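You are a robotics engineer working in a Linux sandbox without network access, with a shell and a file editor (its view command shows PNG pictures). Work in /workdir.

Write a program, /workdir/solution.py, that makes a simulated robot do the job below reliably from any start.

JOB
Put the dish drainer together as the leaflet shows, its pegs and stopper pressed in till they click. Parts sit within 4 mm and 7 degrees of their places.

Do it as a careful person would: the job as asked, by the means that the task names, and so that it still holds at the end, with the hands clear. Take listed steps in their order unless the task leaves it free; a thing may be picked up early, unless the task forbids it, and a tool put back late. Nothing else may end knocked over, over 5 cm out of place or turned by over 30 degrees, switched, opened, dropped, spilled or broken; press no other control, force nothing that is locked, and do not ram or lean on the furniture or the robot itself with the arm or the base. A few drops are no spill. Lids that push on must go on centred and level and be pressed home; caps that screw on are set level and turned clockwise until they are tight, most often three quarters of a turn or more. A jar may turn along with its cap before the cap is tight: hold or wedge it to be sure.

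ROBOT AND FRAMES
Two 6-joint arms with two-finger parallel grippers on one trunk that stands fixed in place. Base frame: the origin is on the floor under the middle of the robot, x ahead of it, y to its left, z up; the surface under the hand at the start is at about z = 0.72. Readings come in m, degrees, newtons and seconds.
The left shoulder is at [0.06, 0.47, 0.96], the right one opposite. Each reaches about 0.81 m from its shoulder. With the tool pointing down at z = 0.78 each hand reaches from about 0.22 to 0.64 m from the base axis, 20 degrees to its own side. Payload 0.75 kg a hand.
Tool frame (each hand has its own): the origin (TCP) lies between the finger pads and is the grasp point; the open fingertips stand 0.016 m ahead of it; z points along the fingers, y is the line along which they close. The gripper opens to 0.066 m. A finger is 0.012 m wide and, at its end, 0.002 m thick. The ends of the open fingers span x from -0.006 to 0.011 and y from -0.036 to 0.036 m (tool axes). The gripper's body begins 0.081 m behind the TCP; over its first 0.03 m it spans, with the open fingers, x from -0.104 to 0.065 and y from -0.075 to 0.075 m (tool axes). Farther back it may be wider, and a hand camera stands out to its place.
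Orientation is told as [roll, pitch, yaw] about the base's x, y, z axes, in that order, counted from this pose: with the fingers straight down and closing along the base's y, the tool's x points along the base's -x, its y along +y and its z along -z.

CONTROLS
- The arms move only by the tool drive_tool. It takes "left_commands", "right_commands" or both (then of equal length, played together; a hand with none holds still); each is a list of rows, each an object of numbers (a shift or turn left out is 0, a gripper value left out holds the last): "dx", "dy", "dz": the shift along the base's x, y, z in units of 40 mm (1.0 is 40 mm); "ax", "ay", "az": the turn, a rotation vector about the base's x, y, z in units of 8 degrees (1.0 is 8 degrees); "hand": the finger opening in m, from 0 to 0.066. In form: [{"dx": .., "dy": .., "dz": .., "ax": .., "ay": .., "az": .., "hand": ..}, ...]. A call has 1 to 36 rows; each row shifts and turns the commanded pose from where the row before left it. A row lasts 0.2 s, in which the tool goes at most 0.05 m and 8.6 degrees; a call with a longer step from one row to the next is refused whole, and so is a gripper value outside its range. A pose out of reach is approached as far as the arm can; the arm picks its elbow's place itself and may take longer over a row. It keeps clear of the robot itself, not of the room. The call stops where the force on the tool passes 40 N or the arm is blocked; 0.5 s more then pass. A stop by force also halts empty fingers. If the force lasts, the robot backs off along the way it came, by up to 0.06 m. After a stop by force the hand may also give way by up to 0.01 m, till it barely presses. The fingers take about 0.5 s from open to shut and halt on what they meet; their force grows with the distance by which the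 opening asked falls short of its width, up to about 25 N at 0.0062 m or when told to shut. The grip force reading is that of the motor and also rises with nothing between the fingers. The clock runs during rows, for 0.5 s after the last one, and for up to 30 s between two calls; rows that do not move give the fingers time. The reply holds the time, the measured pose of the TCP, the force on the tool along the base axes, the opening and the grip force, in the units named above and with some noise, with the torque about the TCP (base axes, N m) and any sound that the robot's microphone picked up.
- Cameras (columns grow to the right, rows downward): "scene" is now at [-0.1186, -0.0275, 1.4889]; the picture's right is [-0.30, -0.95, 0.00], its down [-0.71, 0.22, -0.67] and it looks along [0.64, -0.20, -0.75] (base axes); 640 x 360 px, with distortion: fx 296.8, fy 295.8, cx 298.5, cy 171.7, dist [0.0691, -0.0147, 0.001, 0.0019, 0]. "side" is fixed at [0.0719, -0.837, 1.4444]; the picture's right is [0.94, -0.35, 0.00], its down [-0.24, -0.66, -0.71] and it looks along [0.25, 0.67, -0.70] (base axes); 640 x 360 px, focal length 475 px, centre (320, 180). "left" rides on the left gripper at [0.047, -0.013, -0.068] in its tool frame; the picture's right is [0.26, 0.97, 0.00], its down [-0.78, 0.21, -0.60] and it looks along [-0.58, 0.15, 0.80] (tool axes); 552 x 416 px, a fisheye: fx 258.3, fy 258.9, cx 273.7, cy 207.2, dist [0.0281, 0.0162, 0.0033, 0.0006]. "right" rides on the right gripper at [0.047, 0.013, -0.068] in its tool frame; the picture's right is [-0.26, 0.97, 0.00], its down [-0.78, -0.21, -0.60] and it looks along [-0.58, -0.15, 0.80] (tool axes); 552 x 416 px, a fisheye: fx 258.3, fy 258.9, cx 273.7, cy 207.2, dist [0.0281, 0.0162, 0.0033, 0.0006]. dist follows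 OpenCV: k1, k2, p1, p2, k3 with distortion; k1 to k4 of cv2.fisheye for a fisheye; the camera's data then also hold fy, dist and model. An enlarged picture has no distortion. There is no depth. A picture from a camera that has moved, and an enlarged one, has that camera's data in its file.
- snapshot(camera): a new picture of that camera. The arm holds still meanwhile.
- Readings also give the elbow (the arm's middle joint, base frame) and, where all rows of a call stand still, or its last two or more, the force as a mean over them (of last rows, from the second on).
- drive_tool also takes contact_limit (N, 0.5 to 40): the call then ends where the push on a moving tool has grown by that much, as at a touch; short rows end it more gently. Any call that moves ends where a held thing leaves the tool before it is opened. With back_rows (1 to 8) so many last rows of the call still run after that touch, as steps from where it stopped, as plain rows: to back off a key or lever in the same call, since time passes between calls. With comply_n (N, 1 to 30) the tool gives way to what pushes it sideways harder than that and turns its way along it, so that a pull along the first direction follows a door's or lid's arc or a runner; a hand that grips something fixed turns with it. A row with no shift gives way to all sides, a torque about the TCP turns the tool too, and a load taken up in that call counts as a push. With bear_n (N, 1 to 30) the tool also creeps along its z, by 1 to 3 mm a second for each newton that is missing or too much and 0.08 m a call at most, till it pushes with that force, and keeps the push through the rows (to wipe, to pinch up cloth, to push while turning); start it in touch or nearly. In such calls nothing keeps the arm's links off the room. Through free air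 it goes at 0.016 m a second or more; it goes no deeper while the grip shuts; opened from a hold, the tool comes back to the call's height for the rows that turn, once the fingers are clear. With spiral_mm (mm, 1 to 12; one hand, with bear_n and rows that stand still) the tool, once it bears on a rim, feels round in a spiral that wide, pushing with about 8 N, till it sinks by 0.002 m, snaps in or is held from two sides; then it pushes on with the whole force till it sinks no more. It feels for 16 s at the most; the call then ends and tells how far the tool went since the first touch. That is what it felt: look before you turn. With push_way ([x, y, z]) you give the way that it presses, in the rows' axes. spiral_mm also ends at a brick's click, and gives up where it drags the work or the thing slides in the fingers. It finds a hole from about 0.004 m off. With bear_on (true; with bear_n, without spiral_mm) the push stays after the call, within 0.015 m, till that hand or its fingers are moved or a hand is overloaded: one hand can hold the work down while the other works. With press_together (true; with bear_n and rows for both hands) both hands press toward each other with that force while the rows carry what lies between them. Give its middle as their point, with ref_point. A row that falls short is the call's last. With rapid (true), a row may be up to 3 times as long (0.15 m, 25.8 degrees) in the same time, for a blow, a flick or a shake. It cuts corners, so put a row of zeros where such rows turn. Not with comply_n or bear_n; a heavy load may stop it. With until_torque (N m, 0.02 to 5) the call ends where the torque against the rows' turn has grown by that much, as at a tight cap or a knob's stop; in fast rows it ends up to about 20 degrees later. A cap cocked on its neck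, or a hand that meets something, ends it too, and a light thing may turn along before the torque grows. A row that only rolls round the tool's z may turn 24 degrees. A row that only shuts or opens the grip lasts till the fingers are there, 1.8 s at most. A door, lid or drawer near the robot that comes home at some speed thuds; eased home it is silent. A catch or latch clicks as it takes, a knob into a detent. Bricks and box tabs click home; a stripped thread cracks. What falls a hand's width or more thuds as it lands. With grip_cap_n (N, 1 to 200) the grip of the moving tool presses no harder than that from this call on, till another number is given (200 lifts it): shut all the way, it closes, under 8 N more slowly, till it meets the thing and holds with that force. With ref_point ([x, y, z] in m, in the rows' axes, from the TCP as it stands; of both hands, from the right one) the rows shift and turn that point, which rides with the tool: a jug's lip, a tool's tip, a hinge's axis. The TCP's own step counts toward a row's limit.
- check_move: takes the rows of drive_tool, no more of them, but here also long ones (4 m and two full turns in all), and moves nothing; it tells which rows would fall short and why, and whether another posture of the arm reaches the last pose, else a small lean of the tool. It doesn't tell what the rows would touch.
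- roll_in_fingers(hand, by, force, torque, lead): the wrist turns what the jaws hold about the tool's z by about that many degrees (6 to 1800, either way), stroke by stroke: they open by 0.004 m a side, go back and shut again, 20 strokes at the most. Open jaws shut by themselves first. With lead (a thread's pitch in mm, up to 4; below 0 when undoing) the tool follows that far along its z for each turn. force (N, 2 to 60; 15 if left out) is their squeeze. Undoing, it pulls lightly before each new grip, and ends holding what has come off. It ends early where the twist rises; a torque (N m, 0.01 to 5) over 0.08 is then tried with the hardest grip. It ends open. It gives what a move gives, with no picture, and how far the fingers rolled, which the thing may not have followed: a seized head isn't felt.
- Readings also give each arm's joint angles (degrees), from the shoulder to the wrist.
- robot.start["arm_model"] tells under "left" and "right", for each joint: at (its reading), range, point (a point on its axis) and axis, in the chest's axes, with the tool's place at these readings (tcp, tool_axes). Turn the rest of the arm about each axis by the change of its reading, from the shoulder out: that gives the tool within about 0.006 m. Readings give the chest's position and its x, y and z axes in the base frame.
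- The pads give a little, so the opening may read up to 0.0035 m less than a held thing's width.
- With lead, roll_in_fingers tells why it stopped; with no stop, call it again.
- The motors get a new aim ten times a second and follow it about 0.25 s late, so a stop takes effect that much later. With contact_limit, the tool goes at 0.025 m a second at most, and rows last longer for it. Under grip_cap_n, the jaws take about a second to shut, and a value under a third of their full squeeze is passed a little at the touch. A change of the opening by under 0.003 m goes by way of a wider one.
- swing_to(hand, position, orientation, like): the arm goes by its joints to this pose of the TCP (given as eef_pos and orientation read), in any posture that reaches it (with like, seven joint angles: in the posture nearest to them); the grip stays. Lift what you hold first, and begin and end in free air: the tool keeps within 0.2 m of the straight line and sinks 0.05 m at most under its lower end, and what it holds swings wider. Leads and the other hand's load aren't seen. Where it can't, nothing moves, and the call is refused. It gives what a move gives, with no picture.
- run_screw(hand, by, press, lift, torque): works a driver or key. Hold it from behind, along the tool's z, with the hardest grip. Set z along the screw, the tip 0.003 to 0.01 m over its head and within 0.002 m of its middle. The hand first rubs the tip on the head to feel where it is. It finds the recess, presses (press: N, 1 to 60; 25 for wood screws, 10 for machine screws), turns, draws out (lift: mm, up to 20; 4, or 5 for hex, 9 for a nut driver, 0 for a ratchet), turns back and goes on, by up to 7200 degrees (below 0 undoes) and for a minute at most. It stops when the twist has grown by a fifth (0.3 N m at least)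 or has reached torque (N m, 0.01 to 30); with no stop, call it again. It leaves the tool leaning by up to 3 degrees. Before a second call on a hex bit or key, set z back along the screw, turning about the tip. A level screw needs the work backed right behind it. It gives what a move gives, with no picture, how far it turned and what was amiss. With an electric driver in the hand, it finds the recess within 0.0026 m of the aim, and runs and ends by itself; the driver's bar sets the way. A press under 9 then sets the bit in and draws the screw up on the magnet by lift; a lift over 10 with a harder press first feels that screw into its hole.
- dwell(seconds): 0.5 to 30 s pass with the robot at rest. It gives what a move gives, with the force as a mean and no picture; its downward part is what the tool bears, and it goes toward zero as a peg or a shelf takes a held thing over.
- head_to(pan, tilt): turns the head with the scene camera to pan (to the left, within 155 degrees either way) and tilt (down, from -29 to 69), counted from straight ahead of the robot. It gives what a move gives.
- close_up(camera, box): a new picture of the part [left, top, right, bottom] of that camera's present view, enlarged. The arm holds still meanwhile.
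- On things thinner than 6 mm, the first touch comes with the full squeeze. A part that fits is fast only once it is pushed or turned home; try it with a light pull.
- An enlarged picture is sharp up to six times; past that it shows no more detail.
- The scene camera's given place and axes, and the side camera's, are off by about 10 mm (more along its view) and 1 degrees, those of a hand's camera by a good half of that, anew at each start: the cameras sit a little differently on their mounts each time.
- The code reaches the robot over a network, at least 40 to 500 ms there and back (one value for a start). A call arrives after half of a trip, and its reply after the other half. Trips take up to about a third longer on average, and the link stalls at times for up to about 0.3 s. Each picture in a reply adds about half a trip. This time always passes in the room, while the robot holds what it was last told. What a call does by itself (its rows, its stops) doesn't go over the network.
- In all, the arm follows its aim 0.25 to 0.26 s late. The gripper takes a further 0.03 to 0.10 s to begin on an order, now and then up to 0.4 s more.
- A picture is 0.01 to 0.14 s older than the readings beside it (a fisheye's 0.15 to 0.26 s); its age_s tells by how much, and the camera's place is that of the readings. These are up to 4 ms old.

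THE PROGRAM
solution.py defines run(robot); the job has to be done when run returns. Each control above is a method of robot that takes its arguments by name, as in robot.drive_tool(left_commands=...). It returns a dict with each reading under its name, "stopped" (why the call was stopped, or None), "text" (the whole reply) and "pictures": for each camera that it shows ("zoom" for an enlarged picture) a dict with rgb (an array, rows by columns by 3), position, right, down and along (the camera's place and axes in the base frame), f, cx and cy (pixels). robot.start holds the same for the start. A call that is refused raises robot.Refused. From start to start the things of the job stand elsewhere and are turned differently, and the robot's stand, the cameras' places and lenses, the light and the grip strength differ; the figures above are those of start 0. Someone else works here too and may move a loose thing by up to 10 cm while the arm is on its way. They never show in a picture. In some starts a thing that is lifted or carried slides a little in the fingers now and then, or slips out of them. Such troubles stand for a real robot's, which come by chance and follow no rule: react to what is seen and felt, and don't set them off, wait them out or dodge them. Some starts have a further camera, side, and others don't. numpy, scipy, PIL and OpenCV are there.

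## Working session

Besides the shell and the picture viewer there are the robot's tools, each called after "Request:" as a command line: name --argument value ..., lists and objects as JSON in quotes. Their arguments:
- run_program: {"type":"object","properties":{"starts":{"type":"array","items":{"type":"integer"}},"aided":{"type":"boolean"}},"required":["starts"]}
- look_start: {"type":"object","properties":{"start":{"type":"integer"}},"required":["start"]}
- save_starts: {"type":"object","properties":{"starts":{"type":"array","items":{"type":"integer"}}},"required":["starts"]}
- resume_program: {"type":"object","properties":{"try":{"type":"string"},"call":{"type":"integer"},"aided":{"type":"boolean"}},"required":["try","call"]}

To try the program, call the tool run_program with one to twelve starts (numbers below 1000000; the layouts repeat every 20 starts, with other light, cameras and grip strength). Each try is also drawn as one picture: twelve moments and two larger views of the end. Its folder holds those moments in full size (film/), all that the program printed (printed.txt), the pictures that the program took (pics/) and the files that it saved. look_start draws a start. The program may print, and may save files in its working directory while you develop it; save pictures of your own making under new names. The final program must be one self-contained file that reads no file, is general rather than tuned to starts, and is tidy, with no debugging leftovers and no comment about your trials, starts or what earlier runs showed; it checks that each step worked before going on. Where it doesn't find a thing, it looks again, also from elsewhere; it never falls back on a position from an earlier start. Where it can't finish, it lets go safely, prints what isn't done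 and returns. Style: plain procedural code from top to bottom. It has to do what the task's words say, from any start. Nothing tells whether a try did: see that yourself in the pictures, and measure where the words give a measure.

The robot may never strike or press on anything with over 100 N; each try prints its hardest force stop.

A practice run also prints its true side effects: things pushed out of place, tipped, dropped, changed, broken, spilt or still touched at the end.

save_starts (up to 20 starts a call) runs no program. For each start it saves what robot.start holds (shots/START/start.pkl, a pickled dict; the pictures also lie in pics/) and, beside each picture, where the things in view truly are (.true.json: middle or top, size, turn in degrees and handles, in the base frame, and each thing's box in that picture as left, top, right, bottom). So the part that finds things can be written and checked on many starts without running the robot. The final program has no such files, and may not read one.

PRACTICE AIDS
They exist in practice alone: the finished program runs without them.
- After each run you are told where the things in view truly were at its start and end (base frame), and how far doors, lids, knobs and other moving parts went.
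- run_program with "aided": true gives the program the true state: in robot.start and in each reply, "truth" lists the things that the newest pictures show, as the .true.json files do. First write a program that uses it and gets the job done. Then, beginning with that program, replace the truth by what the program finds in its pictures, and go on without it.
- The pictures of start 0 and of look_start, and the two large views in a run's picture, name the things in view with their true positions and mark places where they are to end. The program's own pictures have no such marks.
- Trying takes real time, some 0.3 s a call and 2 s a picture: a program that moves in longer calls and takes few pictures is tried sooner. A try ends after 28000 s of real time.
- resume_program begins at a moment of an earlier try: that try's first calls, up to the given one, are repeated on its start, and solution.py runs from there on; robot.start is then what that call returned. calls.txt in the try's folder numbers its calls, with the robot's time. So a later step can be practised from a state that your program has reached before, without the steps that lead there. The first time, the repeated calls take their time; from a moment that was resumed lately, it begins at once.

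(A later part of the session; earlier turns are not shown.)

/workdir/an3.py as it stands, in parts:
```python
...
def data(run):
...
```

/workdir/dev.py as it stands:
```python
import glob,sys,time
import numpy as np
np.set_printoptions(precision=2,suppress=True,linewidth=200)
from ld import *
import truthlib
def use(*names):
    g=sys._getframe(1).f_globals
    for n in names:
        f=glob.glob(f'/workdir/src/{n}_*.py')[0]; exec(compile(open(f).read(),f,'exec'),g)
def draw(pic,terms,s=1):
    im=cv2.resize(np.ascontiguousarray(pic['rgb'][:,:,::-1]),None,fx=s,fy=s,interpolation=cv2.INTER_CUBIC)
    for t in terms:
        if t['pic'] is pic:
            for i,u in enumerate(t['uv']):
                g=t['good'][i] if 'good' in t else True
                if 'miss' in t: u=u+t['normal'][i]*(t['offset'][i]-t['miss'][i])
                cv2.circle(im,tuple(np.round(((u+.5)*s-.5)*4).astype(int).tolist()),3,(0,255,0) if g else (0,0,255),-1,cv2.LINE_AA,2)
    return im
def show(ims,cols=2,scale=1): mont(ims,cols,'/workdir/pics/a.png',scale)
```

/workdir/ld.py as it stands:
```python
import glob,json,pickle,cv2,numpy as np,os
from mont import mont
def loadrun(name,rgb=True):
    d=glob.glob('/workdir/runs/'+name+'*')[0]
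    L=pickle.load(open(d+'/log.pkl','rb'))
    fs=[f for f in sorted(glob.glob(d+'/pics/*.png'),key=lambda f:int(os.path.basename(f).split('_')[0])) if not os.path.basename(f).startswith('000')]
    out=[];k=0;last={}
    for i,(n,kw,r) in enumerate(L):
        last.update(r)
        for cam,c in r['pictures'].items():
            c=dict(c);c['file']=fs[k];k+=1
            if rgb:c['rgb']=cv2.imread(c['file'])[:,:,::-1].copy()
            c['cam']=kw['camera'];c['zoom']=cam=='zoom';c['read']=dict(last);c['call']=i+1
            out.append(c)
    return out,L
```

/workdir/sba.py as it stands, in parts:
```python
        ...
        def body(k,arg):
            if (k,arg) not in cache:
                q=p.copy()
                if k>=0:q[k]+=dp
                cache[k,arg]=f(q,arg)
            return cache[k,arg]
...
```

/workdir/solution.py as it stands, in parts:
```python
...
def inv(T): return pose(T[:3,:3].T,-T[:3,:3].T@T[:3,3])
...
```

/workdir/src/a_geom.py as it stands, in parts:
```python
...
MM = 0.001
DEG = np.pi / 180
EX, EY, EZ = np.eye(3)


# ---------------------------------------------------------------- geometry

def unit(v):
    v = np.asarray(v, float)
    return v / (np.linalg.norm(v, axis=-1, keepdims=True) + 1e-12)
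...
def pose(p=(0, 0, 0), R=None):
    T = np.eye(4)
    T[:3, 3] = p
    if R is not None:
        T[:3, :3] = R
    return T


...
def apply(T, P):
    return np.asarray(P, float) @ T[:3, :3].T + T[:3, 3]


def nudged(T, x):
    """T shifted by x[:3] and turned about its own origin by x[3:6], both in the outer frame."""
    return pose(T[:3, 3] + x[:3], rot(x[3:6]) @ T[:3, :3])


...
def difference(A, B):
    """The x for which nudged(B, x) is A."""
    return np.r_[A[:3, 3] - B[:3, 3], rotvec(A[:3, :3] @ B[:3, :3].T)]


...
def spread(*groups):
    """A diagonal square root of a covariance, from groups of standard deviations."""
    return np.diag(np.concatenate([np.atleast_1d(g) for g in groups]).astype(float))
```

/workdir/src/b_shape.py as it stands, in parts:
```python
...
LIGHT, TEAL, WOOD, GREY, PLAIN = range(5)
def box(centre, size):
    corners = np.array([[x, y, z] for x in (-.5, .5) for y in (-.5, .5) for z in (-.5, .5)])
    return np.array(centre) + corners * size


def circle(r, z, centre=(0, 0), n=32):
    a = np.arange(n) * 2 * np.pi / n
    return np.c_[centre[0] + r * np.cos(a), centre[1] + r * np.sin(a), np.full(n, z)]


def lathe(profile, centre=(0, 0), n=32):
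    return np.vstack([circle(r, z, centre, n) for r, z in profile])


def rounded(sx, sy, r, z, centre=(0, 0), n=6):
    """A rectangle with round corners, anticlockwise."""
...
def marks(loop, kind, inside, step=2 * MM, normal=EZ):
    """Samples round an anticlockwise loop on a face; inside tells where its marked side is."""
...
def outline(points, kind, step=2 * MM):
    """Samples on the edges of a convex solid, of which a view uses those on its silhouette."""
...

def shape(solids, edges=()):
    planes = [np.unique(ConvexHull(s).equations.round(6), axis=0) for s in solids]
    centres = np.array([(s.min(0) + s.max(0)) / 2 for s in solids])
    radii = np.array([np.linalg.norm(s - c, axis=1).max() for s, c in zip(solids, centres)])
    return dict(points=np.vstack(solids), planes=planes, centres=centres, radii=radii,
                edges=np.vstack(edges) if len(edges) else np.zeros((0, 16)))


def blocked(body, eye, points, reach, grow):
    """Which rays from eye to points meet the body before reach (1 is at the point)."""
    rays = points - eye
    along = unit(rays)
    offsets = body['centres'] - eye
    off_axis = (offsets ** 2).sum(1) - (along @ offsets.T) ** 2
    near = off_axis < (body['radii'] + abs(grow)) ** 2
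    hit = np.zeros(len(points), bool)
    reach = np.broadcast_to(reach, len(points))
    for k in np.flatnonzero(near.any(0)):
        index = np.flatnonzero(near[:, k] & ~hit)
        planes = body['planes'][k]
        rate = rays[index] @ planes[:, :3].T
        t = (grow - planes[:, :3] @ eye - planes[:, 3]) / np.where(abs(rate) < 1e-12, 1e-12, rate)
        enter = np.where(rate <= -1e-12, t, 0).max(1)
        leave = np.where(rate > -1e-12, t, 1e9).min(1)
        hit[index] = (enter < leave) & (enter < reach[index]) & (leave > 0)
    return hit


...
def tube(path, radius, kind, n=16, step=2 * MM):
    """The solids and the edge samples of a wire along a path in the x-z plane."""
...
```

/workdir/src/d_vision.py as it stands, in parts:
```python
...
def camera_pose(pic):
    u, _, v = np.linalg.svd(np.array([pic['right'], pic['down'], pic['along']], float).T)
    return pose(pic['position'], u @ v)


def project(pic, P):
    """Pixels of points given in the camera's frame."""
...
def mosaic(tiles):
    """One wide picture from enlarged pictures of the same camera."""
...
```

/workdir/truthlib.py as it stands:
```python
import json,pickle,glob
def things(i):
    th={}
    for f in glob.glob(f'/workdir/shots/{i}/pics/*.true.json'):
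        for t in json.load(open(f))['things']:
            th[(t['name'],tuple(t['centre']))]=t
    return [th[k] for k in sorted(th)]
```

```bash
cd /workdir && cat > src/c_models.py <<'E'


# ---------------------------------------------------------------- the kit and the hands
# The world frame is the tray's: x away from the robot, y to its left, z = 0 on the work board.
# A part's origin is the middle of its lower end. Sizes are in mm where they are scaled by MM.

FLOOR, TABLE = 4 * MM, -10 * MM
CHANNELS = np.array([[-78, 40], [22, 40]]) * MM
RECESS, DRAIN = np.array([35.9, -116]) * MM, np.array([-70.1, -116]) * MM
SOCKETS = np.array([[77.9, -40], [77.9, 40], [77.9, 120]]) * MM
HOLES = (np.arange(6) - 2.5) * 34 * MM


def walls(centre, length, width, thick, top, kind=LIGHT):
    """The four walls round a pocket, and the edges of their top."""
    solids = [box((centre[0] + s * (length + thick) / 2, centre[1], top / 2), (thick, width + 2 * thick, top))
              for s in (1, -1)]
    solids += [box((centre[0], centre[1] + s * (width + thick) / 2, top / 2), (length + 2 * thick, thick, top))
               for s in (1, -1)]
    return solids, [marks(rounded(length, width, 0, top, centre), kind, False),
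                    marks(rounded(length + 2 * thick, width + 2 * thick, 0, top, centre), kind, True)]


def collar(centre, outer, inner, top):
    return ([lathe([(outer, 0), (outer, top)], centre, 16)],
            [marks(circle(outer, top, centre), LIGHT, True), marks(circle(inner, top, centre, 24), LIGHT, False)])


def tray_shape():
    pieces = [walls(c, *np.array([25.15, 221.15, 3.5, 13.5]) * MM) for c in CHANNELS]
    pieces += [walls(RECESS, *np.array([101.2, 57.2, 3.65, 18.9]) * MM)]
    pieces += [collar(DRAIN, *np.array([15.1, 10.35, 13]) * MM)]
    pieces += [collar(c, *np.array([10.5, 6.2, 25]) * MM) for c in SOCKETS]
    rim = walls((0, 0), *np.array([212, 312, 4, 12]) * MM)[0]
    return shape(rim + [s for solids, _ in pieces for s in solids], [e for _, edges in pieces for e in edges])


def stopper_shape():
    solids = [lathe(p) * MM for p in ([(8.7, 0), (10.1, 1.5), (10.1, 7)], [(15.25, 7), (15.25, 9.2)],
                                      [(7.1, 9.2), (7.6, 27), (5.4, 28.7)])]
    return shape(solids, [outline(s, TEAL, MM) for s in solids])


def rail_shape():
    solid = box((0, 0, 12), (24, 220, 24)) * MM
    holes = [marks(circle(2.95 * MM, 24 * MM, (0, y), 16), LIGHT, False) for y in HOLES]
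    return shape([solid], [outline(solid, WOOD)] + holes)


def hoop_shape():
    a = np.linspace(0, np.pi / 2, 6)
    half = np.vstack([[50, 0, 0], np.c_[26 + 24 * np.cos(a), 0 * a, 71 + 24 * np.sin(a)]]) * MM
    return shape(*tube(np.vstack([half, half[::-1] * [-1, 1, 1]]), 2.5 * MM, PLAIN))


def peg_shape():
    shaft = lathe([(5.8, 0), (5.8, 104.6)]) * MM
    cap = lathe([(6.95, 104.6), (6.95, 119), (5.6, 122.5), (3.2, 123.6)]) * MM
    return shape([shaft, cap], [outline(shaft, WOOD), outline(cap, TEAL)])


def cup_shape():
    hull = np.vstack([rounded(100, 56, 7, 0), rounded(100, 56, 7, 94.3), rounded(98.6, 54.6, 6.3, 95)]) * MM
    mouth = marks(rounded(94.6, 50.6, 4.3, 95) * MM, LIGHT, False)
    sides = walls((0, 0), *np.array([94.6, 50.6, 2.7, 95]) * MM)[0]
    return dict(shape([hull], [outline(hull, TEAL), mouth]), cloud=shape(sides)['cloud'])


def divider_shape():
    side = np.vstack([rounded(49, 224, 12, 0)[:12, :2], [[-24.5, 0], [24.5, 0]]])
    solid = np.vstack([np.c_[np.full(len(side), s), side] for s in (1.35, -1.35)]) * MM
    return shape([solid], [outline(solid, PLAIN)])


def finger_shape(side):
    """In the tool frame of a shut hand."""
    tip = [[-3.4, 0, 16], [6.9, 0, 16], [-3.4, 2, 16], [6.4, 2, 16]]
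    middle = [[-23.5, 5.57, -40], [17, 5.57, -40], [-16, 26, -40], [18, 26, -40]]
    back = [[x, y, -81] for x in (-30, 24) for y in (5.57, 34)]
    solids = [np.array(s) * [1, side, 1] * MM for s in (tip + middle, middle + back)]
    edges = outline(solids[0], LIGHT, MM)
    edges[:, 12:15] *= -1
    return dict(shape(solids, [edges[edges[:, 2] > -35 * MM]]), slack=1.2 * MM)


def palm_shape(side):
    solids = [box((0, 0, -96), (74, 150, 30)), box((49, 13 * side, -88), (44, 46, 44)),
              box((-62, 0, -138), (86, 50, 64)), box((0, 0, -165), (76, 84, 110))]
    return dict(shape([s * MM for s in solids]), slack=4 * MM)


SHAPES = dict(tray=tray_shape(), stopper=stopper_shape(), rail=rail_shape(), hoop=hoop_shape(), peg=peg_shape(),
              cup=cup_shape(), divider=divider_shape())
HOLDERS = dict(hoop=shape([box((x, 0, 10), (22, 62, 20)) * MM for x in (50, -50)]),
               peg=shape([lathe([(13.5, 0), (13.5, 20)], n=12) * MM]),
               divider=shape([box((0, 0, 10), (22, 62, 20)) * MM]))
BOARD = shape([box((-40, 0, -5), (330, 780, 10)) * MM])
LEAFLET = shape([np.array([[x, y, z] for x, z in ((130, -10), (260, -10), (200, 290), (260, 290))
                           for y in (-190, 190)]) * MM])
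FINGERS = {side: finger_shape(side) for side in (1, -1)}
PALMS = dict(left=palm_shape(-1), right=palm_shape(1))
FOREARM = dict(shape([box((0, 0, 150), (66, 70, 340)) * MM]), slack=8 * MM)
E
python - <<'E'
import re
s=open('/workdir/src/b_shape.py').read()
s=s.replace('''def shape(solids, edges=()):
    planes''','''def surface(solid):
    """Points all over a convex solid, the closer together the smaller it is."""
    step = np.clip(np.ptp(solid, axis=0).max() / 16, 4 * MM, 20 * MM)
    points = []
    for a, b, c in solid[ConvexHull(solid).simplices]:
        n = int(max(map(np.linalg.norm, (a - b, b - c, c - a))) / step * 1.5) + 1
        i, j = np.triu_indices(n + 1)
        points.append((np.outer(i, a) + np.outer(j - i, b) + np.outer(n - j, c)) / n)
    points = np.vstack([solid] + points)
    return points[np.unique(np.round(points / step), axis=0, return_index=True)[1]]


def shape(solids, edges=()):
    planes''')
s=s.replace('''radii=radii,
                edges''','''radii=radii,
                cloud=np.vstack([surface(s) for s in solids]),
                edges''')
s=s.replace('''        planes = body['planes'][k]
        rate = rays[index] @ planes[:, :3].T
        t = (grow - planes[:, :3] @ eye - planes[:, 3]) / np.where(abs(rate) < 1e-12, 1e-12, rate)
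''','''        planes = body['planes'][k]
        outside = planes[:, :3] @ eye + planes[:, 3]
        if outside.max() < 15 * MM and grow > 2 * MM:
            continue
        rate = rays[index] @ planes[:, :3].T
        t = (grow - outside) / np.where(abs(rate) < 1e-12, 1e-12, rate)
''')
s=s.replace('''    """Which rays from eye to points meet the body before reach (1 is at the point)."""''','''    """Which rays from eye to points meet the grown body before reach (1 is at the point).

    Roughly known solids right next to the eye are the camera's own housing, and don't count."""''')
open('/workdir/src/b_shape.py','w').write(s)
E
cat > src/e_arm.py <<'E'


# ---------------------------------------------------------------- the arms

HANDS = 'left', 'right'
OTHER = dict(left='right', right='left')
SIDE = dict(left=1, right=-1)
UPPER_ARM, KINK, FOREARM_LENGTH, HAND_LENGTH = np.hypot(.0595, .3), np.arctan2(.0595, .3), .3, .1998
LOWEST = np.array([-120, -70, 25, -140, 12, -168]) * DEG
HIGHEST = np.array([120, 66, 150, 140, 118, 168]) * DEG
STIFFNESS = np.array([43, 265, 227, 10, 37, 10.])
DOWN = np.diag([-1., 1, -1])
WIDE = 66 * MM

STATE = {}
ARMS = {hand: {} for hand in HANDS}


def about(axis, a):
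    """Rotation matrices about the x (0), y (1) or z (2) axis."""
    R = np.zeros((*np.shape(a), 3, 3))
    i, j = (axis + 1) % 3, (axis + 2) % 3
    R[..., axis, axis] = 1
    R[..., i, i] = R[..., j, j] = np.cos(a)
    R[..., j, i] = np.sin(a)
    R[..., i, j] = -np.sin(a)
    return R


def shoulder(hand):
    return np.array([.06, .47 * SIDE[hand], .96])


def chain(hand, q):
    """In the robot's frame: the tool's pose, the forearm's pose, and a point and the axis of each joint."""
    waist = about(2, q[0])
    upper = waist @ about(1, q[1])
    fore = upper @ about(1, q[2]) @ about(2, q[3])
    tool = fore @ about(1, q[4]) @ about(2, q[5])
    root = shoulder(hand)
    elbow = root + upper @ [.0595, 0, .3]
    wrist = elbow + fore[:, 2] * FOREARM_LENGTH
    return (pose(wrist + tool[:, 2] * HAND_LENGTH, tool), pose(elbow, fore),
            np.array([root, root, elbow, wrist, wrist, wrist]),
            np.array([EZ, waist[:, 1], waist[:, 1], fore[:, 2], fore[:, 1], tool[:, 2]]))


def jacobian(hand, q):
    T, _, points, axes = chain(hand, q)
    return np.vstack([np.cross(axes, T[:3, 3] - points).T, axes.T])


def solve_joints(hand, T):
    """Joint angles for poses in the robot's frame; out of reach, the elbow comes out straight."""
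    w = T[..., :3, 3] - T[..., :3, 2] * HAND_LENGTH - shoulder(hand)
    c = ((w ** 2).sum(-1) - UPPER_ARM ** 2 - FOREARM_LENGTH ** 2) / (2 * UPPER_ARM * FOREARM_LENGTH)
    bend = np.arccos(np.clip(c, -1, 1))
    waist = np.arctan2(w[..., 1], w[..., 0])
    upper = (np.arctan2(np.hypot(w[..., 0], w[..., 1]), w[..., 2])
             - np.arctan2(FOREARM_LENGTH * np.sin(bend), UPPER_ARM + FOREARM_LENGTH * np.cos(bend)))
    M = about(1, -upper - bend) @ about(2, -waist) @ T[..., :3, :3]
    return np.stack([waist, upper - KINK, bend + KINK, np.arctan2(M[..., 1, 2], M[..., 0, 2]),
                     np.arccos(np.clip(M[..., 2, 2], -1, 1)), np.arctan2(M[..., 2, 1], -M[..., 2, 0])], -1)


def loads(hand, q):
    """The torque of the arm's own weight at each joint."""
    T, _, points, axes = chain(hand, q)
    masses = (points[2], 1.0, 2), (points[3], 1.0, 3), (T[:3, 3], .3, 6)
    torque = np.zeros(6)
    for point, mass, n in masses:
        lever = point - points[:n]
        torque[:n] += 9.81 * mass * (axes[:n, 1] * lever[:, 0] - axes[:n, 0] * lever[:, 1])
    return torque


def lead(hand, q, way):
    """How far each joint's aim must lie from q, for it to rest there (way 0) or to move up to it (1, -1)."""
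    load = loads(hand, q)
    friction = np.array([.15, .27, .03, .15, .28, .2]) + np.array([0, .095, .11, 0, 0, 0]) * abs(load)
    up, down = ARMS[hand]['learnt']
    return ((friction * way - np.array([0, .175, .13, .53, .27, 0]) * load) * DEG
            + (up + down) / 2 + way * (up - down) / 2)


def read_pose(reply, hand):
    roll, pitch, yaw = np.radians(reply[hand + '_orientation'])
    return pose(reply[hand + '_eef_pos'], about(2, yaw) @ about(1, pitch) @ about(0, roll) @ DOWN)


def take_readings(reply):
    """Notes each arm's joint angles, made finer by the reading of its pose, and its opening."""
    for hand in HANDS:
        q = np.radians(np.delete(reply[hand + '_joint angles'], 2))
        q[[0, 3, 5]] *= -SIDE[hand]
        weight = np.r_[[1 / (.1 * MM)] * 3, [1 / (.1 * DEG)] * 3]
        A = np.vstack([jacobian(hand, q) * weight[:, None], np.eye(6) / (.05 * DEG)])
        miss = difference(read_pose(reply, hand), chain(hand, q)[0])
        q += np.linalg.lstsq(A, np.r_[miss * weight, np.zeros(6)], rcond=None)[0]
        ARMS[hand].update(q=q, opening=reply[hand + '_gripper_width'])
    return reply


def swing(hand, q):
    """Goes through free air by the robot's own means, after which the commanded pose is known."""
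    aim = chain(hand, q + lead(hand, q, 0))[0]
    R = aim[:3, :3] @ DOWN
    angles = np.degrees([np.arctan2(R[2, 1], R[2, 2]), -np.arcsin(R[2, 0]), np.arctan2(R[1, 0], R[0, 0])])
    take_readings(STATE['robot'].swing_to(hand=hand, position=aim[:3, 3].tolist(), orientation=angles.tolist()))
    ARMS[hand]['aim'] = aim


def send(hand, aims, opening=None, **options):
    """Commands these joint angles, a row each. Gives the whole text of the replies."""
    arm, rows, poses = ARMS[hand], [], [ARMS[hand]['aim']]
    for q in aims:
        step = difference(chain(hand, q)[0], poses[-1])
        n = int(max(np.linalg.norm(step[:3]) / .048, np.linalg.norm(step[3:]) / (8.3 * DEG))) + 1
        for _ in range(n):
            values = np.r_[step[:3] / .04, step[3:] / (8 * DEG)] / n
            rows.append(dict(zip(('dx', 'dy', 'dz', 'ax', 'ay', 'az'), values.tolist())))
            poses.append(nudged(poses[-1], step / n))
    if opening is not None:
        rows[0]['hand'] = float(opening)
    text = ''
    for i in range(0, len(rows), 36):
        reply = take_readings(STATE['robot'].drive_tool(**{hand + '_commands': rows[i:i + 36]}, **options))
        arm['aim'] = poses[min(i + 36, len(rows))]
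        text += reply['text']
        if reply['stopped']:
            arm['aim'] = chain(hand, arm['q'] + lead(hand, arm['q'], 0))[0]
            raise Trouble(f"the {hand} arm was stopped: {reply['stopped']}")
    return text


def follow(hand, path, opening=None, free=True):
    """Drives the joints along a path, making up for sag and friction, and leaves them at ease."""
    arm = ARMS[hand]
    steps = np.diff(np.vstack([arm['q'], path]), axis=0)
    ways = np.sign(steps) * (abs(steps).sum(0) > .025 * DEG)
    aims = [q + lead(hand, q, way) for q, way in zip(path, ways)]
    text = send(hand, aims + aims[-1:] * 3 + [path[-1] + lead(hand, path[-1], 0)], opening)
    miss = path[-1] - arm['q']
    if free and abs(miss).max() < 1.5 * DEG:
        arm['learnt'] += .6 * np.clip(miss, -.4 * DEG, .4 * DEG) * [ways[-1] > 0, ways[-1] < 0]
    return text


def joint_line(hand, a, b, pace=1.0):
    """Rows of joint angles from a to b that start and end gently."""
    tools = [chain(hand, a + (b - a) * t)[0] for t in np.linspace(0, 1, 7)]
    steps = np.array([difference(u, v) for u, v in zip(tools, tools[1:])])
    rows = max(np.linalg.norm(steps[:, :3], axis=1).max() * 6 / .03,
               np.linalg.norm(steps[:, 3:], axis=1).max() * 6 / (6.5 * DEG), abs(b - a).max() / (7 * DEG))
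    speed = np.ones(int(rows / pace) + 3)
    speed[[0, -1]], speed[[1, -2]] = .25, .65
    return a + (b - a) * (np.cumsum(speed) / speed.sum())[:, None]
E
python - <<'E'
s=open('/workdir/src/a_geom.py').read()
s=s.replace('''EX, EY, EZ = np.eye(3)

''','''EX, EY, EZ = np.eye(3)


class Trouble(Exception):
    """A step did not go as planned."""

''')
open('/workdir/src/a_geom.py','w').write(s)
E
cat > t.py <<'E'
from dev import *
t=time.time();use('a','b','c','d','e');print(time.time()-t)
for k,s in {**SHAPES,'board':BOARD,'leaf':LEAFLET,'palm':PALMS['left'],'fing':FINGERS[1],'fore':FOREARM}.items(): print(k,len(s['cloud']),len(s['edges']),len(s['planes']))
import an3
rows=[]
for run in ['006_start0','006_start1','006_start3']+[f'007_start{k}' for k in (21,22,23,27,30,32)]:
    d=an3.data(run);rows+=[(h,*x) for h in d for x in d[h] if x[0][4]>.15]
u=np.degrees([x[2]-x[1] for x in rows]);dq=np.degrees([x[3] for x in rows]);L=np.array([loads(x[0],x[1]) for x in rows])
print(abs(solve_joints(rows[0][0],chain(rows[0][0],rows[0][1])[0])-rows[0][1]).max())
for j in range(6):
    m=abs(dq[:,j])>1.5;s=np.sign(dq[m,j]);A=np.c_[s,s*abs(L[m,j]),L[m,j],s*0+1];k=np.linalg.lstsq(A,u[m,j],rcond=1e-3)[0]
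    print(j,m.sum(),k.round(3).tolist(),np.std(u[m,j]-A@k).round(3),L[m,j].min().round(2),L[m,j].max().round(2))
E
python t.py
```

```text
1.7948243618011475
tray 2258 1572 20
stopper 245 1472 3
rail 138 632 1
hoop 399 2152 13
peg 236 2176 2
cup 918 1744 1
divider 149 326 1
board 941 0 1
leaf 1118 0 1
palm 3262 0 4
fing 877 355 2
fore 306 0 1
3.3306690738754696e-16
0 243 [0.221, 0.0, 0.0, -0.028] 0.181 0.0 0.0
1 386 [0.563, 0.076, -0.152, -0.154] 0.225 0.57 9.99
2 433 [-0.145, 0.175, -0.134, 0.073] 0.335 2.71 4.11
3 328 [0.145, 0.661, -0.673, 0.004] 0.214 -0.37 0.33
4 444 [0.313, 0.192, -0.339, 0.054] 0.252 -0.19 0.34
5 393 [0.261, 0.0, -0.0, 0.006] 0.281 -0.0 0.0
```

```bash
cd /workdir && cat > src/f_belief.py <<'E'


# ---------------------------------------------------------------- what the program believes
# The poses of the robot, its cameras and the parts, and the errors of the arms' readings, are
# the unknowns of one Kalman filter that every picture corrects.

VALUES, SLOTS, PARTS, FIXTURES = {}, {}, {}, []
DRIFT = np.array([.25, .25, .3, .5, .5, .5]) * DEG


def pose_spread(shift, turn, lever=(0, 0, 0)):
    """The root of a pose's covariance, where it turns about a point at lever from its origin."""
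    root = spread(np.broadcast_to(shift, 3) * MM, np.broadcast_to(turn, 3) * DEG)
    root[:3] += np.cross(lever, root[3:].T).T
    return root


def doubt(name, root):
    STATE['cov'][SLOTS[name], SLOTS[name]] += root @ root.T


def believe(name, value, root):
    """Sets an unknown afresh."""
    if name not in SLOTS:
        cov = STATE.get('cov', np.zeros((0, 0)))
        SLOTS[name] = slice(len(cov), len(cov) + len(root))
        STATE['cov'] = np.pad(cov, (0, len(root)))
    VALUES[name] = value
    STATE['cov'][SLOTS[name]] = STATE['cov'][:, SLOTS[name]] = 0
    doubt(name, root)


def corrected(x):
    values = dict(VALUES)
    for name, slot in SLOTS.items():
        if x[slot].any():
            values[name] = nudged(values[name], x[slot]) if values[name].ndim == 2 else values[name] + x[slot]
    return values


def start_beliefs(start):
    take_readings(start)
    believe('robot', np.eye(4), pose_spread(0, 0))
    believe('scene camera', np.eye(4), pose_spread(12, 1.2))
    for hand in HANDS:
        mount = inv(chain(hand, ARMS[hand]['q'])[0]) @ camera_pose(start['pictures'][hand])
        ARMS[hand].update(mount=mount, learnt=np.zeros((2, 6)), looked=ARMS[hand]['q'], holds=None)
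        believe(hand + ' camera', mount, pose_spread(4.5, .6))
        believe(hand + ' tool', np.eye(4), pose_spread(3, 1.2))
        believe(hand + ' joints', np.zeros(12), spread(np.array([.8, .8, 1, 2, 2, 2, 0, .08, .15, 1.5, 1.5, 0]) * DEG))
        believe(hand + ' drift', np.zeros(6), spread(DRIFT))


def joint_errors(hand, q, values):
    joints = values[hand + ' joints']
    return joints[:6] + joints[6:] * loads(hand, q) + values[hand + ' drift']


def arm_poses(hand, q=None, values=VALUES):
    """Where the tool and the forearm truly are when the joints read q."""
    q = ARMS[hand]['q'] if q is None else q
    tool, forearm = chain(hand, q + joint_errors(hand, q, values))[:2]
    return values['robot'] @ tool @ values[hand + ' tool'], values['robot'] @ forearm


def tool_pose(hand, q=None):
    return arm_poses(hand, q)[0]


def joints_for(hand, T):
    """The readings at which the tool truly is at T; of many poses at once, less exactly."""
    true = solve_joints(hand, inv(VALUES['robot']) @ T @ inv(VALUES[hand + ' tool']))
    if true.ndim > 1:
        return true - joint_errors(hand, ARMS[hand]['q'], VALUES)
    return true - joint_errors(hand, true - joint_errors(hand, true, VALUES), VALUES)


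def holder_of(name):
    return next((hand for hand in HANDS if ARMS[hand]['holds'] == name), None)


def place(name):
    """A part's pose in the world. While it is held, its unknown is its pose in the hand."""
    hand = holder_of(name)
    return tool_pose(hand) @ VALUES[name] if hand else VALUES[name]


def hand_bodies(hand, tool, opening):
    bodies = {f'{hand} finger {side}': (FINGERS[side], tool @ pose(EY * side * opening / 2)) for side in (1, -1)}
    return {**bodies, hand + ' palm': (PALMS[hand], tool)}


def world(values=VALUES):
    """The pose of each camera, and the shape and pose of each body."""
    cameras = dict(scene=values['robot'] @ STATE['head'] @ values['scene camera'])
    bodies = dict(tray=(SHAPES['tray'], np.eye(4)), board=(BOARD, np.eye(4)))
    bodies.update({f'holder {i}': fixture for i, fixture in enumerate(FIXTURES)})
    bodies.update({name: (SHAPES[part['kind']], values[name]) for name, part in PARTS.items() if part['known']})
    for hand in HANDS:
        tool, forearm = arm_poses(hand, values=values)
        cameras[hand] = tool @ values[hand + ' camera']
        bodies.update(hand_bodies(hand, tool, ARMS[hand]['opening']))
        bodies[hand + ' forearm'] = FOREARM, forearm
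        name = ARMS[hand]['holds']
        if name:
            bodies[name] = bodies[name][0], tool @ values[name]
    return cameras, bodies


def let_time_pass():
    """The readings' errors change as the joints move, and no picture is quite exact."""
    for hand in HANDS:
        arm, slot = ARMS[hand], SLOTS[hand + ' drift']
        moved = abs(arm['q'] - arm['looked'])
        kept = np.exp(-(moved + .25 * moved.max()) / (20 * DEG))
        VALUES[hand + ' drift'] = VALUES[hand + ' drift'] * kept
        STATE['cov'][slot] *= kept[:, None]
        STATE['cov'][:, slot] *= kept
        doubt(hand + ' drift', spread(np.hypot(DRIFT * np.sqrt(1 - kept ** 2), .01 * DEG)))
        doubt(hand + ' camera', pose_spread(.03, .02))
        arm['looked'] = arm['q']
    doubt('scene camera', pose_spread(.03, .003))


def take_picture(camera, points=None):
    """A picture of a camera, enlarged round the given points of the world."""
    full = STATE['robot'].start['pictures'][camera]
    size = np.array(full['rgb'].shape[1::-1])
    low, high = np.zeros(2), size
    if points is not None:
        uv = np.clip(project(full, apply(inv(world()[0][camera]), points)), 0, size)
        half = np.clip(np.ptp(uv, axis=0) / 2 + 5, size / 12, size / 2)
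        middle = np.clip((uv.min(0) + uv.max(0)) / 2, half, size - half)
        low, high = middle - half, middle + half
    if camera != 'scene' and ((high - low) / size).max() > .7:
        pic = STATE['robot'].snapshot(camera=camera)['pictures'][camera]
    else:
        frame = [int(v) for v in (*low, *high)]
        pic = STATE['robot'].close_up(camera=camera, box=frame)['pictures']['zoom']
    if camera != 'scene':
        ARMS[camera]['q'] = solve_joints(camera, camera_pose(pic) @ inv(ARMS[camera]['mount']))
    return dict(pic, camera=camera)


def setting(pics, names):
    """The scene as a function of the unknowns, and the root of that share of their covariance which shows in it."""
    def scene(x):
        cameras, bodies = world(corrected(x))
        return ([cameras[pic['camera']] for pic in pics],
                [bodies[name] for name in names] + [body for name, body in bodies.items() if name not in names])

    def poses(x):
        cameras, bodies = scene(x)
        return [inv(camera) @ T for camera in cameras for _, T in bodies[:len(names)]]

    cov = STATE['cov']
    now = poses(np.zeros(len(cov)))
    H = np.zeros((6 * len(now), len(cov)))
    hands = {pic['camera'] for pic in pics} | {holder_of(name) for name in names}
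    for name, slot in SLOTS.items():
        if name == 'robot' or name in names or name.split()[0] in hands:
            for i in range(slot.start, slot.stop):
                moved = poses(1e-5 * (np.arange(len(cov)) == i))
                H[:, i] = np.concatenate([difference(a, b) for a, b in zip(moved, now)]) / 1e-5
    H *= np.tile([1, 1, 1, .1, .1, .1], len(now))[:, None]
    variances, axes = np.linalg.eigh(H @ cov @ H.T)
    keep = variances > (.02 * MM) ** 2
    return scene, cov @ H.T @ axes[:, keep] / np.sqrt(variances[keep])


def match(pics, names):
    """Fits the named bodies to the pictures: all at once and, if that goes badly, one after the other."""
    scene, root = setting(pics, names)
    wanted = list(range(len(names)))
    best = fit(pics, scene, root, wanted)
    if min(best['share'].values()) < .75 and len(pics) * len(names) > 1:
        x, narrowed = np.zeros(len(root)), root
        for k in wanted:
            for i, pic in enumerate(pics):
                def single(dx):
                    cameras, bodies = scene(x + dx)
                    return cameras[i:i + 1], bodies
                step = fit([pic], single, narrowed, [k])
                if step['share'][k] > .5 and step['good'][k] > 25:
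                    x, narrowed = x + step['x'], step['root']
        best = max(best, fit(pics, scene, root, wanted, False, x), key=lambda r: sum(r['good'].values()))
    return dict(best, before=root)


def accept(result):
    VALUES.update(corrected(result['x']))
    cov = STATE['cov'] - result['before'] @ result['before'].T + result['root'] @ result['root'].T
    STATE['cov'] = (cov + cov.T) / 2


def absorb(pics, names, least=.5):
    """Corrects the beliefs by the pictures. Gives the names of the bodies that were clearly seen."""
    let_time_pass()
    while names:
        result = match(pics, names)
        merit = [result['share'][k] * min(1, result['good'][k] / 20) for k in range(len(names))]
        if min(merit) >= least:
            accept(result)
            return names
        names = [name for k, name in enumerate(names) if k != np.argmin(merit)]
    return []


def look(cameras, names, points, least=.5):
    return absorb([take_picture(camera, points) for camera in cameras], names, least)
E
cat > src/z_dev.py <<'E'


# ---- development hooks
import pickle, time, os, sys
np.set_printoptions(precision=2, suppress=True, linewidth=220)
DEV = dict(n=0, pics=0, calls=0, log=[], t0=time.process_time(), clock=0)
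class Spy:
    def __init__(s, r): s.r = r; s.start = r.start; s.Refused = r.Refused
    def __getattr__(s, n):
        def f(**kw):
            r = getattr(s.r, n)(**kw); DEV['calls'] += 1
            if 'clock' in r: DEV['clock'] = r['clock']
            if 'truth' in r: DEV['truth'] = r['truth']
            for p in r.get('pictures', {}).values(): DEV['pics'] += 1; p['no'] = DEV['pics']
            DEV['log'].append((n, kw, {k: v for k, v in r.items() if k != 'pictures'}))
            return r
        return f
def say(*a): print(f"[{DEV['calls']} {DEV['clock']:.0f}s]", *a, flush=True)
def devstate():
    return dict(V=dict(VALUES), S=dict(SLOTS), P=PARTS, F=[([k for k in HOLDERS if HOLDERS[k] is s][0], T) for s, T in FIXTURES], A=ARMS,
                ST={k: v for k, v in STATE.items() if k not in ('robot', 'survey', 'first survey')})
def devload(d):
    for a, b in ((VALUES, d['V']), (SLOTS, d['S']), (PARTS, d['P']), (ARMS, d['A'])): a.clear(); a.update(b)
    STATE.update(d['ST']); FIXTURES[:] = [(HOLDERS[k], T) for k, T in d['F']]
def meta(p): return {k: v for k, v in p.items() if k not in ('rgb', 'smooth') and not isinstance(k, tuple)}
_absorb, _match, _follow = absorb, match, follow
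def match(pics, names):
    r = _match(pics, names); DEV['res'].append((names, r)); return r
def absorb(pics, names, *a, **k):
    DEV['n'] += 1; DEV['res'] = []; t0 = time.process_time()
    if DEV.get('save', True):
        os.makedirs('looks', exist_ok=True)
        jp = [cv2.imencode('.jpg', np.ascontiguousarray(p['rgb'][:, :, ::-1]), [1, 97, cv2.IMWRITE_JPEG_SAMPLING_FACTOR, cv2.IMWRITE_JPEG_SAMPLING_FACTOR_444])[1] for p in pics]
        import zlib
        open(f"looks/{DEV['n']}.pkl", 'wb').write(zlib.compress(pickle.dumps(dict(devstate(), pics=[meta(p) for p in pics], jp=jp, names=names)), 1))
    before = {h: tool_pose(h) for h in HANDS}
    out = _absorb(pics, names, *a, **k)
    n, r = DEV['res'][0]
    s = ' '.join(f"{pics[t['view']]['camera'][0]}:{n[t['thing']].replace(' ','')}={t['good'].sum()}/{len(t['good'])}" for t in r['terms'])
    d = ' '.join(f"{h[0]}{np.linalg.norm(x[:3]) / MM:.1f}mm/{np.linalg.norm(x[3:]) / DEG:.2f}" for h in HANDS for x in [difference(tool_pose(h), before[h])] if any(p['camera'] == h for p in pics))
    say(f"L{DEV['n']}", s, f"odd {r['odd']:.1f}", d, '' if out == names else f'SEEN {out}', f'{time.process_time() - t0:.1f}s')
    DEV['log'].append(('look', DEV['n'], {h: (ARMS[h]['q'], joint_errors(h, ARMS[h]['q'], VALUES), tool_pose(h)) for h in HANDS}))
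    DEV['res'] = []
    return out
def follow(hand, path, *a, **k):
    q0 = ARMS[hand]['q']; l = ARMS[hand]['learnt'].copy(); out = _follow(hand, path, *a, **k)
    DEV['log'].append(('follow', hand, (q0, np.array(path), ARMS[hand]['q'], l)))
    return out
_run = run
def run(robot):
    try: _run(Spy(robot))
    finally:
        pickle.dump(DEV['log'], open('log.pkl', 'wb')); say('cpu', round(time.process_time() - DEV['t0']))
E
cat > exp1.py <<'E'


def survey_picture():
    view = STATE['robot'].start['pictures']['scene']
    corners = [(int(view['cx']) - 262 + 125 * i, int(view['cy']) - 118 + 78 * j) for j in range(3) for i in range(4)]
    tiles = [STATE['robot'].close_up(camera='scene', box=[l, t, l + 149, t + 84])['pictures']['zoom'] for l, t in corners]
    return dict(mosaic(tiles), camera='scene')


def run(robot):
    STATE['robot'] = robot
    start_beliefs(robot.start)
    for hand in HANDS:
        swing(hand, solve_joints(hand, pose([.33, .6 * SIDE[hand], 1.05], DOWN)))
    robot.head_to(pan=-3, tilt=52)
    m = survey_picture()
    STATE['head'] = camera_pose(m)
    cv2.imwrite('mosaic.png', m['rgb'][:, :, ::-1]); pickle.dump(meta(m), open('mosaic.pkl', 'wb'))
    B = [t['centre'] for t in DEV['truth'] + robot.start['truth'] if t['name'] == 'drainer base']
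    B = B[0] if B else np.add([t['centre'] for t in robot.start['truth'] if t['name'] == 'oak work board'][0], [.04, 0, 0])
    believe('robot', pose([-B[0], -B[1], -.73]), pose_spread((8, 8, 2), (.15, .15, .5)))
    absorb([m], ['tray'])
    del m
    for hand in HANDS:
        s = SIDE[hand]
        for k, (p, yaw, tilt, w) in enumerate((((-.12, .17, .17), -50, 0, 66), ((-.1, .12, .14), -10, 20, 40), ((-.03, .12, .15), -100, 25, 18), ((-.12, .05, .12), -30, 35, 66))):
            T = pose(np.multiply(p, [1, s, 1]), about(2, -50 * s * DEG) @ about(1, -tilt * DEG) @ about(2, (yaw + 50) * s * DEG) @ DOWN)
            q = joints_for(hand, T)
            follow(hand, joint_line(hand, ARMS[hand]['q'], q), w * MM)
            pic = take_picture(hand)
            if k < 3:
                absorb([pic], [hand + ' finger 1', hand + ' finger -1'])
            absorb([pic], ['tray'])
        if hand == 'left' or True:
            rng = np.random.default_rng(3)
            for k in range(10):
                d = rng.normal(size=6) * np.r_[[MM] * 3, [.4 * DEG] * 3] * (1.5 if k % 2 else .5)
                T = nudged(tool_pose(hand), d)
                follow(hand, joints_for(hand, T)[None])
                e = difference(tool_pose(hand), T)
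                say('fine', d[:3] / MM, d[3:] / DEG, 'err', e[:3] / MM, e[3:] / DEG)
                if k > 5: look([hand], ['tray'], box((-.02, 0, 0), (.12, .12, 0)))
        follow(hand, joint_line(hand, ARMS[hand]['q'], solve_joints(hand, pose([.33, .6 * s, 1.05], DOWN))))
        say(hand, VALUES[hand + ' joints'] / DEG, difference(VALUES[hand + ' tool'], np.eye(4)) / np.r_[[MM] * 3, [DEG] * 3], difference(VALUES[hand + ' camera'], ARMS[hand]['mount']) / np.r_[[MM] * 3, [DEG] * 3])
E
cat src/[a-f]_*.py exp1.py src/z_dev.py > solution.py
```

```text
(no output)
```

Request:
run_program --starts '[42]' --aided true

```text
start 42: the program crashed; ended at 5 s after 15 calls; force stops 0; side effects: none; picture: runs/011_start42/film.png
truly, at the start (base frame, m): bamboo rail middle [0.37, 0.105, 0.742], turned -87.0 degrees; bamboo rail middle [0.37, -0.165, 0.742], turned -92.0 degrees; plate hoop middle [0.452, 0.25, 0.779], turned -90.0 degrees; plate hoop middle [0.49, 0.25, 0.779], turned -90.0 degrees; plate hoop middle [0.528, 0.25, 0.779], turned -90.0 degrees; plate hoop middle [0.566, 0.25, 0.779], turned -90.0 degrees; plate hoop middle [0.604, 0.25, 0.779], turned -90.0 degrees; plate hoop middle [0.642, 0.25, 0.779], turned -90.0 degrees; cutlery cup middle [0.418, -0.363, 0.777], turned -149.0 degrees; cup divider middle [0.485, -0.275, 0.786], turned -90.0 degrees; glass peg middle [0.62, -0.375, 0.792], turned -90.0 degrees; glass peg middle [0.56, -0.375, 0.792], turned -90.0 degrees; glass peg middle [0.5, -0.375, 0.792], turned -90.0 degrees; drain stopper middle [0.675, -0.336, 0.736], turned -41.0 degrees
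truly, at the end (base frame, m): bamboo rail middle [0.37, 0.105, 0.742], turned -87.0 degrees; bamboo rail middle [0.37, -0.165, 0.742], turned -92.0 degrees; plate hoop middle [0.452, 0.25, 0.779], turned -90.0 degrees; plate hoop middle [0.49, 0.25, 0.779], turned -90.0 degrees; plate hoop middle [0.528, 0.25, 0.779], turned -90.0 degrees; plate hoop middle [0.566, 0.25, 0.779], turned -90.0 degrees; plate hoop middle [0.604, 0.25, 0.779], turned -90.0 degrees; plate hoop middle [0.642, 0.25, 0.779], turned -90.0 degrees; cutlery cup middle [0.418, -0.363, 0.777], turned -149.0 degrees; cup divider middle [0.485, -0.275, 0.786], turned -90.0 degrees; glass peg middle [0.62, -0.375, 0.792], turned -90.0 degrees; glass peg middle [0.56, -0.375, 0.792], turned -90.0 degrees; glass peg middle [0.5, -0.375, 0.792], turned -90.0 degrees; drain stopper middle [0.675, -0.336, 0.736], turned -41.0 degrees
[15 4s] cpu 4
Traceback (most recent call last):
  File "solution.py", line 1020, in run
    try: _run(Spy(robot))
         ~~~~^^^^^^^^^^^^
  File "solution.py", line 945, in run
    B = B[0] if B else np.add([t['centre'] for t in robot.start['truth'] if t['name'] == 'oak work board'][0], [.04, 0, 0])
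                              ~~~~~~~~~~~~~~~~~~~~~~~~~~~~~~~~~~~~~~~~~~~~~~~~~~~~~~~~~~~~~~~~~~~~~~~~~~~~^^^
IndexError: list index out of range
```

```bash
cd /workdir && python - <<'E'
s=open('exp1.py').read()
a=s.index("    B = [t['centre']");b=s.index("    believe('robot'")
s=s[:a]+"    B = np.add([t['centre'] for t in DEV['truth'] + robot.start['truth'] if t['name'] == 'cup divider'][0], [.05, .245, 0])\n"+s[b:]
open('exp1.py','w').write(s)
E
cat src/[a-f]_*.py exp1.py src/z_dev.py > solution.py
```

```text
(no output)
```

Request:
run_program --starts '[42]' --aided true

```text
start 42: the program ran to its end; ended at 100 s after 61 calls; force stops 0; side effects: none; picture: runs/012_start42/film.png
truly, at the start (base frame, m): bamboo rail middle [0.37, 0.105, 0.742], turned -87.0 degrees; bamboo rail middle [0.37, -0.165, 0.742], turned -92.0 degrees; plate hoop middle [0.452, 0.25, 0.779], turned -90.0 degrees; plate hoop middle [0.49, 0.25, 0.779], turned -90.0 degrees; plate hoop middle [0.528, 0.25, 0.779], turned -90.0 degrees; plate hoop middle [0.566, 0.25, 0.779], turned -90.0 degrees; plate hoop middle [0.604, 0.25, 0.779], turned -90.0 degrees; plate hoop middle [0.642, 0.25, 0.779], turned -90.0 degrees; cutlery cup middle [0.418, -0.363, 0.777], turned -149.0 degrees; cup divider middle [0.485, -0.275, 0.786], turned -90.0 degrees; glass peg middle [0.62, -0.375, 0.792], turned -90.0 degrees; glass peg middle [0.56, -0.375, 0.792], turned -90.0 degrees; glass peg middle [0.5, -0.375, 0.792], turned -90.0 degrees; drain stopper middle [0.675, -0.336, 0.736], turned -41.0 degrees
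truly, at the end (base frame, m): bamboo rail middle [0.37, 0.105, 0.742], turned -87.0 degrees; bamboo rail middle [0.37, -0.165, 0.742], turned -92.0 degrees; plate hoop middle [0.452, 0.25, 0.779], turned -90.0 degrees; plate hoop middle [0.49, 0.25, 0.779], turned -90.0 degrees; plate hoop middle [0.528, 0.25, 0.779], turned -90.0 degrees; plate hoop middle [0.566, 0.25, 0.779], turned -90.0 degrees; plate hoop middle [0.604, 0.25, 0.779], turned -90.0 degrees; plate hoop middle [0.642, 0.25, 0.779], turned -90.0 degrees; cutlery cup middle [0.418, -0.363, 0.777], turned -149.0 degrees; cup divider middle [0.485, -0.275, 0.786], turned -90.0 degrees; glass peg middle [0.62, -0.375, 0.792], turned -90.0 degrees; glass peg middle [0.56, -0.375, 0.792], turned -90.0 degrees; glass peg middle [0.5, -0.375, 0.792], turned -90.0 degrees; drain stopper middle [0.675, -0.336, 0.736], turned -41.0 degrees
m/0.02 SEEN [] 0.3s
[32 46s] fine [-0.67 -1.61  0.04] [-0.03  0.84  0.45] err [-1.65  0.34 -2.17] [ 0.33  0.15 -0.31]
[33 46s] L10 l:tray=170/350 odd 1.9 l0.0mm/0.00 SEEN [] 0.2s
[34 47s] fine [ 0.1   0.56 -0.1 ] [-0.19  0.12  0.12] err [ 0.48  1.53 -0.61] [0.12 0.07 0.14]
[35 47s] L11 l:tray=170/350 odd 1.8 l0.0mm/0.00 SEEN [] 0.1s
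[36 49s] fine [-0.32 -1.17  0.34] [-1.5   0.41  0.29] err [ 0.17 -0.97  0.37] [-0.3  -0.14  0.12]
[37 49s] L12 l:tray=165/350 odd 1.7 l0.0mm/0.01 SEEN [] 0.2s
[38 57s] left [ 0.18 -0.02 -0.01 -0.39  0.62  1.61  0.   -0.    0.   -0.04 -0.06  0.  ] [ 0.72 -0.33  1.18  0.18  0.3   0.59] [-5.03  2.1  -0.28 -0.02  0.21  0.3 ]
[40 62s] L13 r:rightfinger1=121/123 r:rightfinger-1=117/123 odd 1.7 r0.0mm/0.00  0.2s
[40 62s] L14 r:tray=235/350 odd 3.2 r5.0mm/6.35  0.1s
[42 66s] L15 r:rightfinger1=120/123 r:rightfinger-1=123/123 odd 0.7 r0.2mm/0.14  0.2s
[42 66s] L16 r:tray=269/350 odd 3.0 r8.4mm/1.66  0.2s
[44 71s] L17 r:rightfinger1=108/123 r:rightfinger-1=121/123 odd 1.0 r1.8mm/0.45  0.2s
[44 71s] L18 r:tray=301/350 odd 1.6 r2.9mm/1.13  0.1s
[46 76s] L19 r:tray=246/350 odd 1.3 r2.5mm/0.39  0.2s
[47 78s] fine [ 1.02 -1.28  0.21] [-0.11 -0.09 -0.04] err [-1.1   0.18 -1.73] [ 0.09  0.25 -0.22]
[48 79s] fine [-3.03 -0.35 -1.3 ] [ 1.99  0.14 -0.21] err [ 0.77 -0.35 -0.33] [-0.15 -0.06  0.13]
[49 81s] fine [-0.14 -0.33 -0.53] [-0.08  0.1  -0.05] err [-0.67 -0.37 -0.71] [-0.25  0.18  0.17]
[50 83s] fine [ 1.44 -0.3   0.04] [ 0.93  0.33 -0.3 ] err [ 0.4  -0.98 -0.03] [-0.17 -0.11 -0.09]
[51 84s] fine [-0.09  0.27  0.97] [-0.05 -0.05  0.2 ] err [0.09 0.27 0.15] [-0.08 -0.15  0.38]
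[52 86s] fine [-1.33 -0.44  1.32] [0.35 0.05 0.4 ] err [0.38 0.58 2.05] [ 0.17 -0.17 -0.2 ]
[53 88s] fine [-1.41  0.51 -0.48] [-0.33  0.06  0.14] err [0.19 0.21 0.21] [ 0.12  0.01 -0.15]
[54 88s] L20 r:tray=167/350 odd 2.2 r0.4mm/0.06 SEEN [] 0.2s
[55 89s] fine [-0.67 -1.61  0.04] [-0.03  0.84  0.45] err [ 1.28 -0.85 -0.61] [-0.2   0.05  0.01]
[56 89s] L21 r:tray=186/350 odd 1.5 r1.4mm/0.23  0.2s
[57 91s] fine [ 0.1   0.56 -0.1 ] [-0.19  0.12  0.12] err [-0.49  0.3  -1.67] [-0.02  0.16  0.16]
[58 91s] L22 r:tray=183/350 odd 1.1 r0.5mm/0.11  0.1s
[59 93s] fine [-0.32 -1.17  0.34] [-1.5   0.41  0.29] err [-0.41 -0.35 -0.79] [-0.11 -0.11  0.07]
[60 93s] L23 r:tray=183/350 odd 0.7 r0.4mm/0.12  0.1s
[61 100s] right [ 2.09  0.22  0.05 -6.27 -2.38  2.43  0.    0.02 -0.01  0.19  0.07  0.  ] [2.68 0.17 0.27 0.36 0.15 0.86] [ 3.3   1.93 -4.04 -0.51 -0.08  0.54]
[61 100s] cpu 11
```

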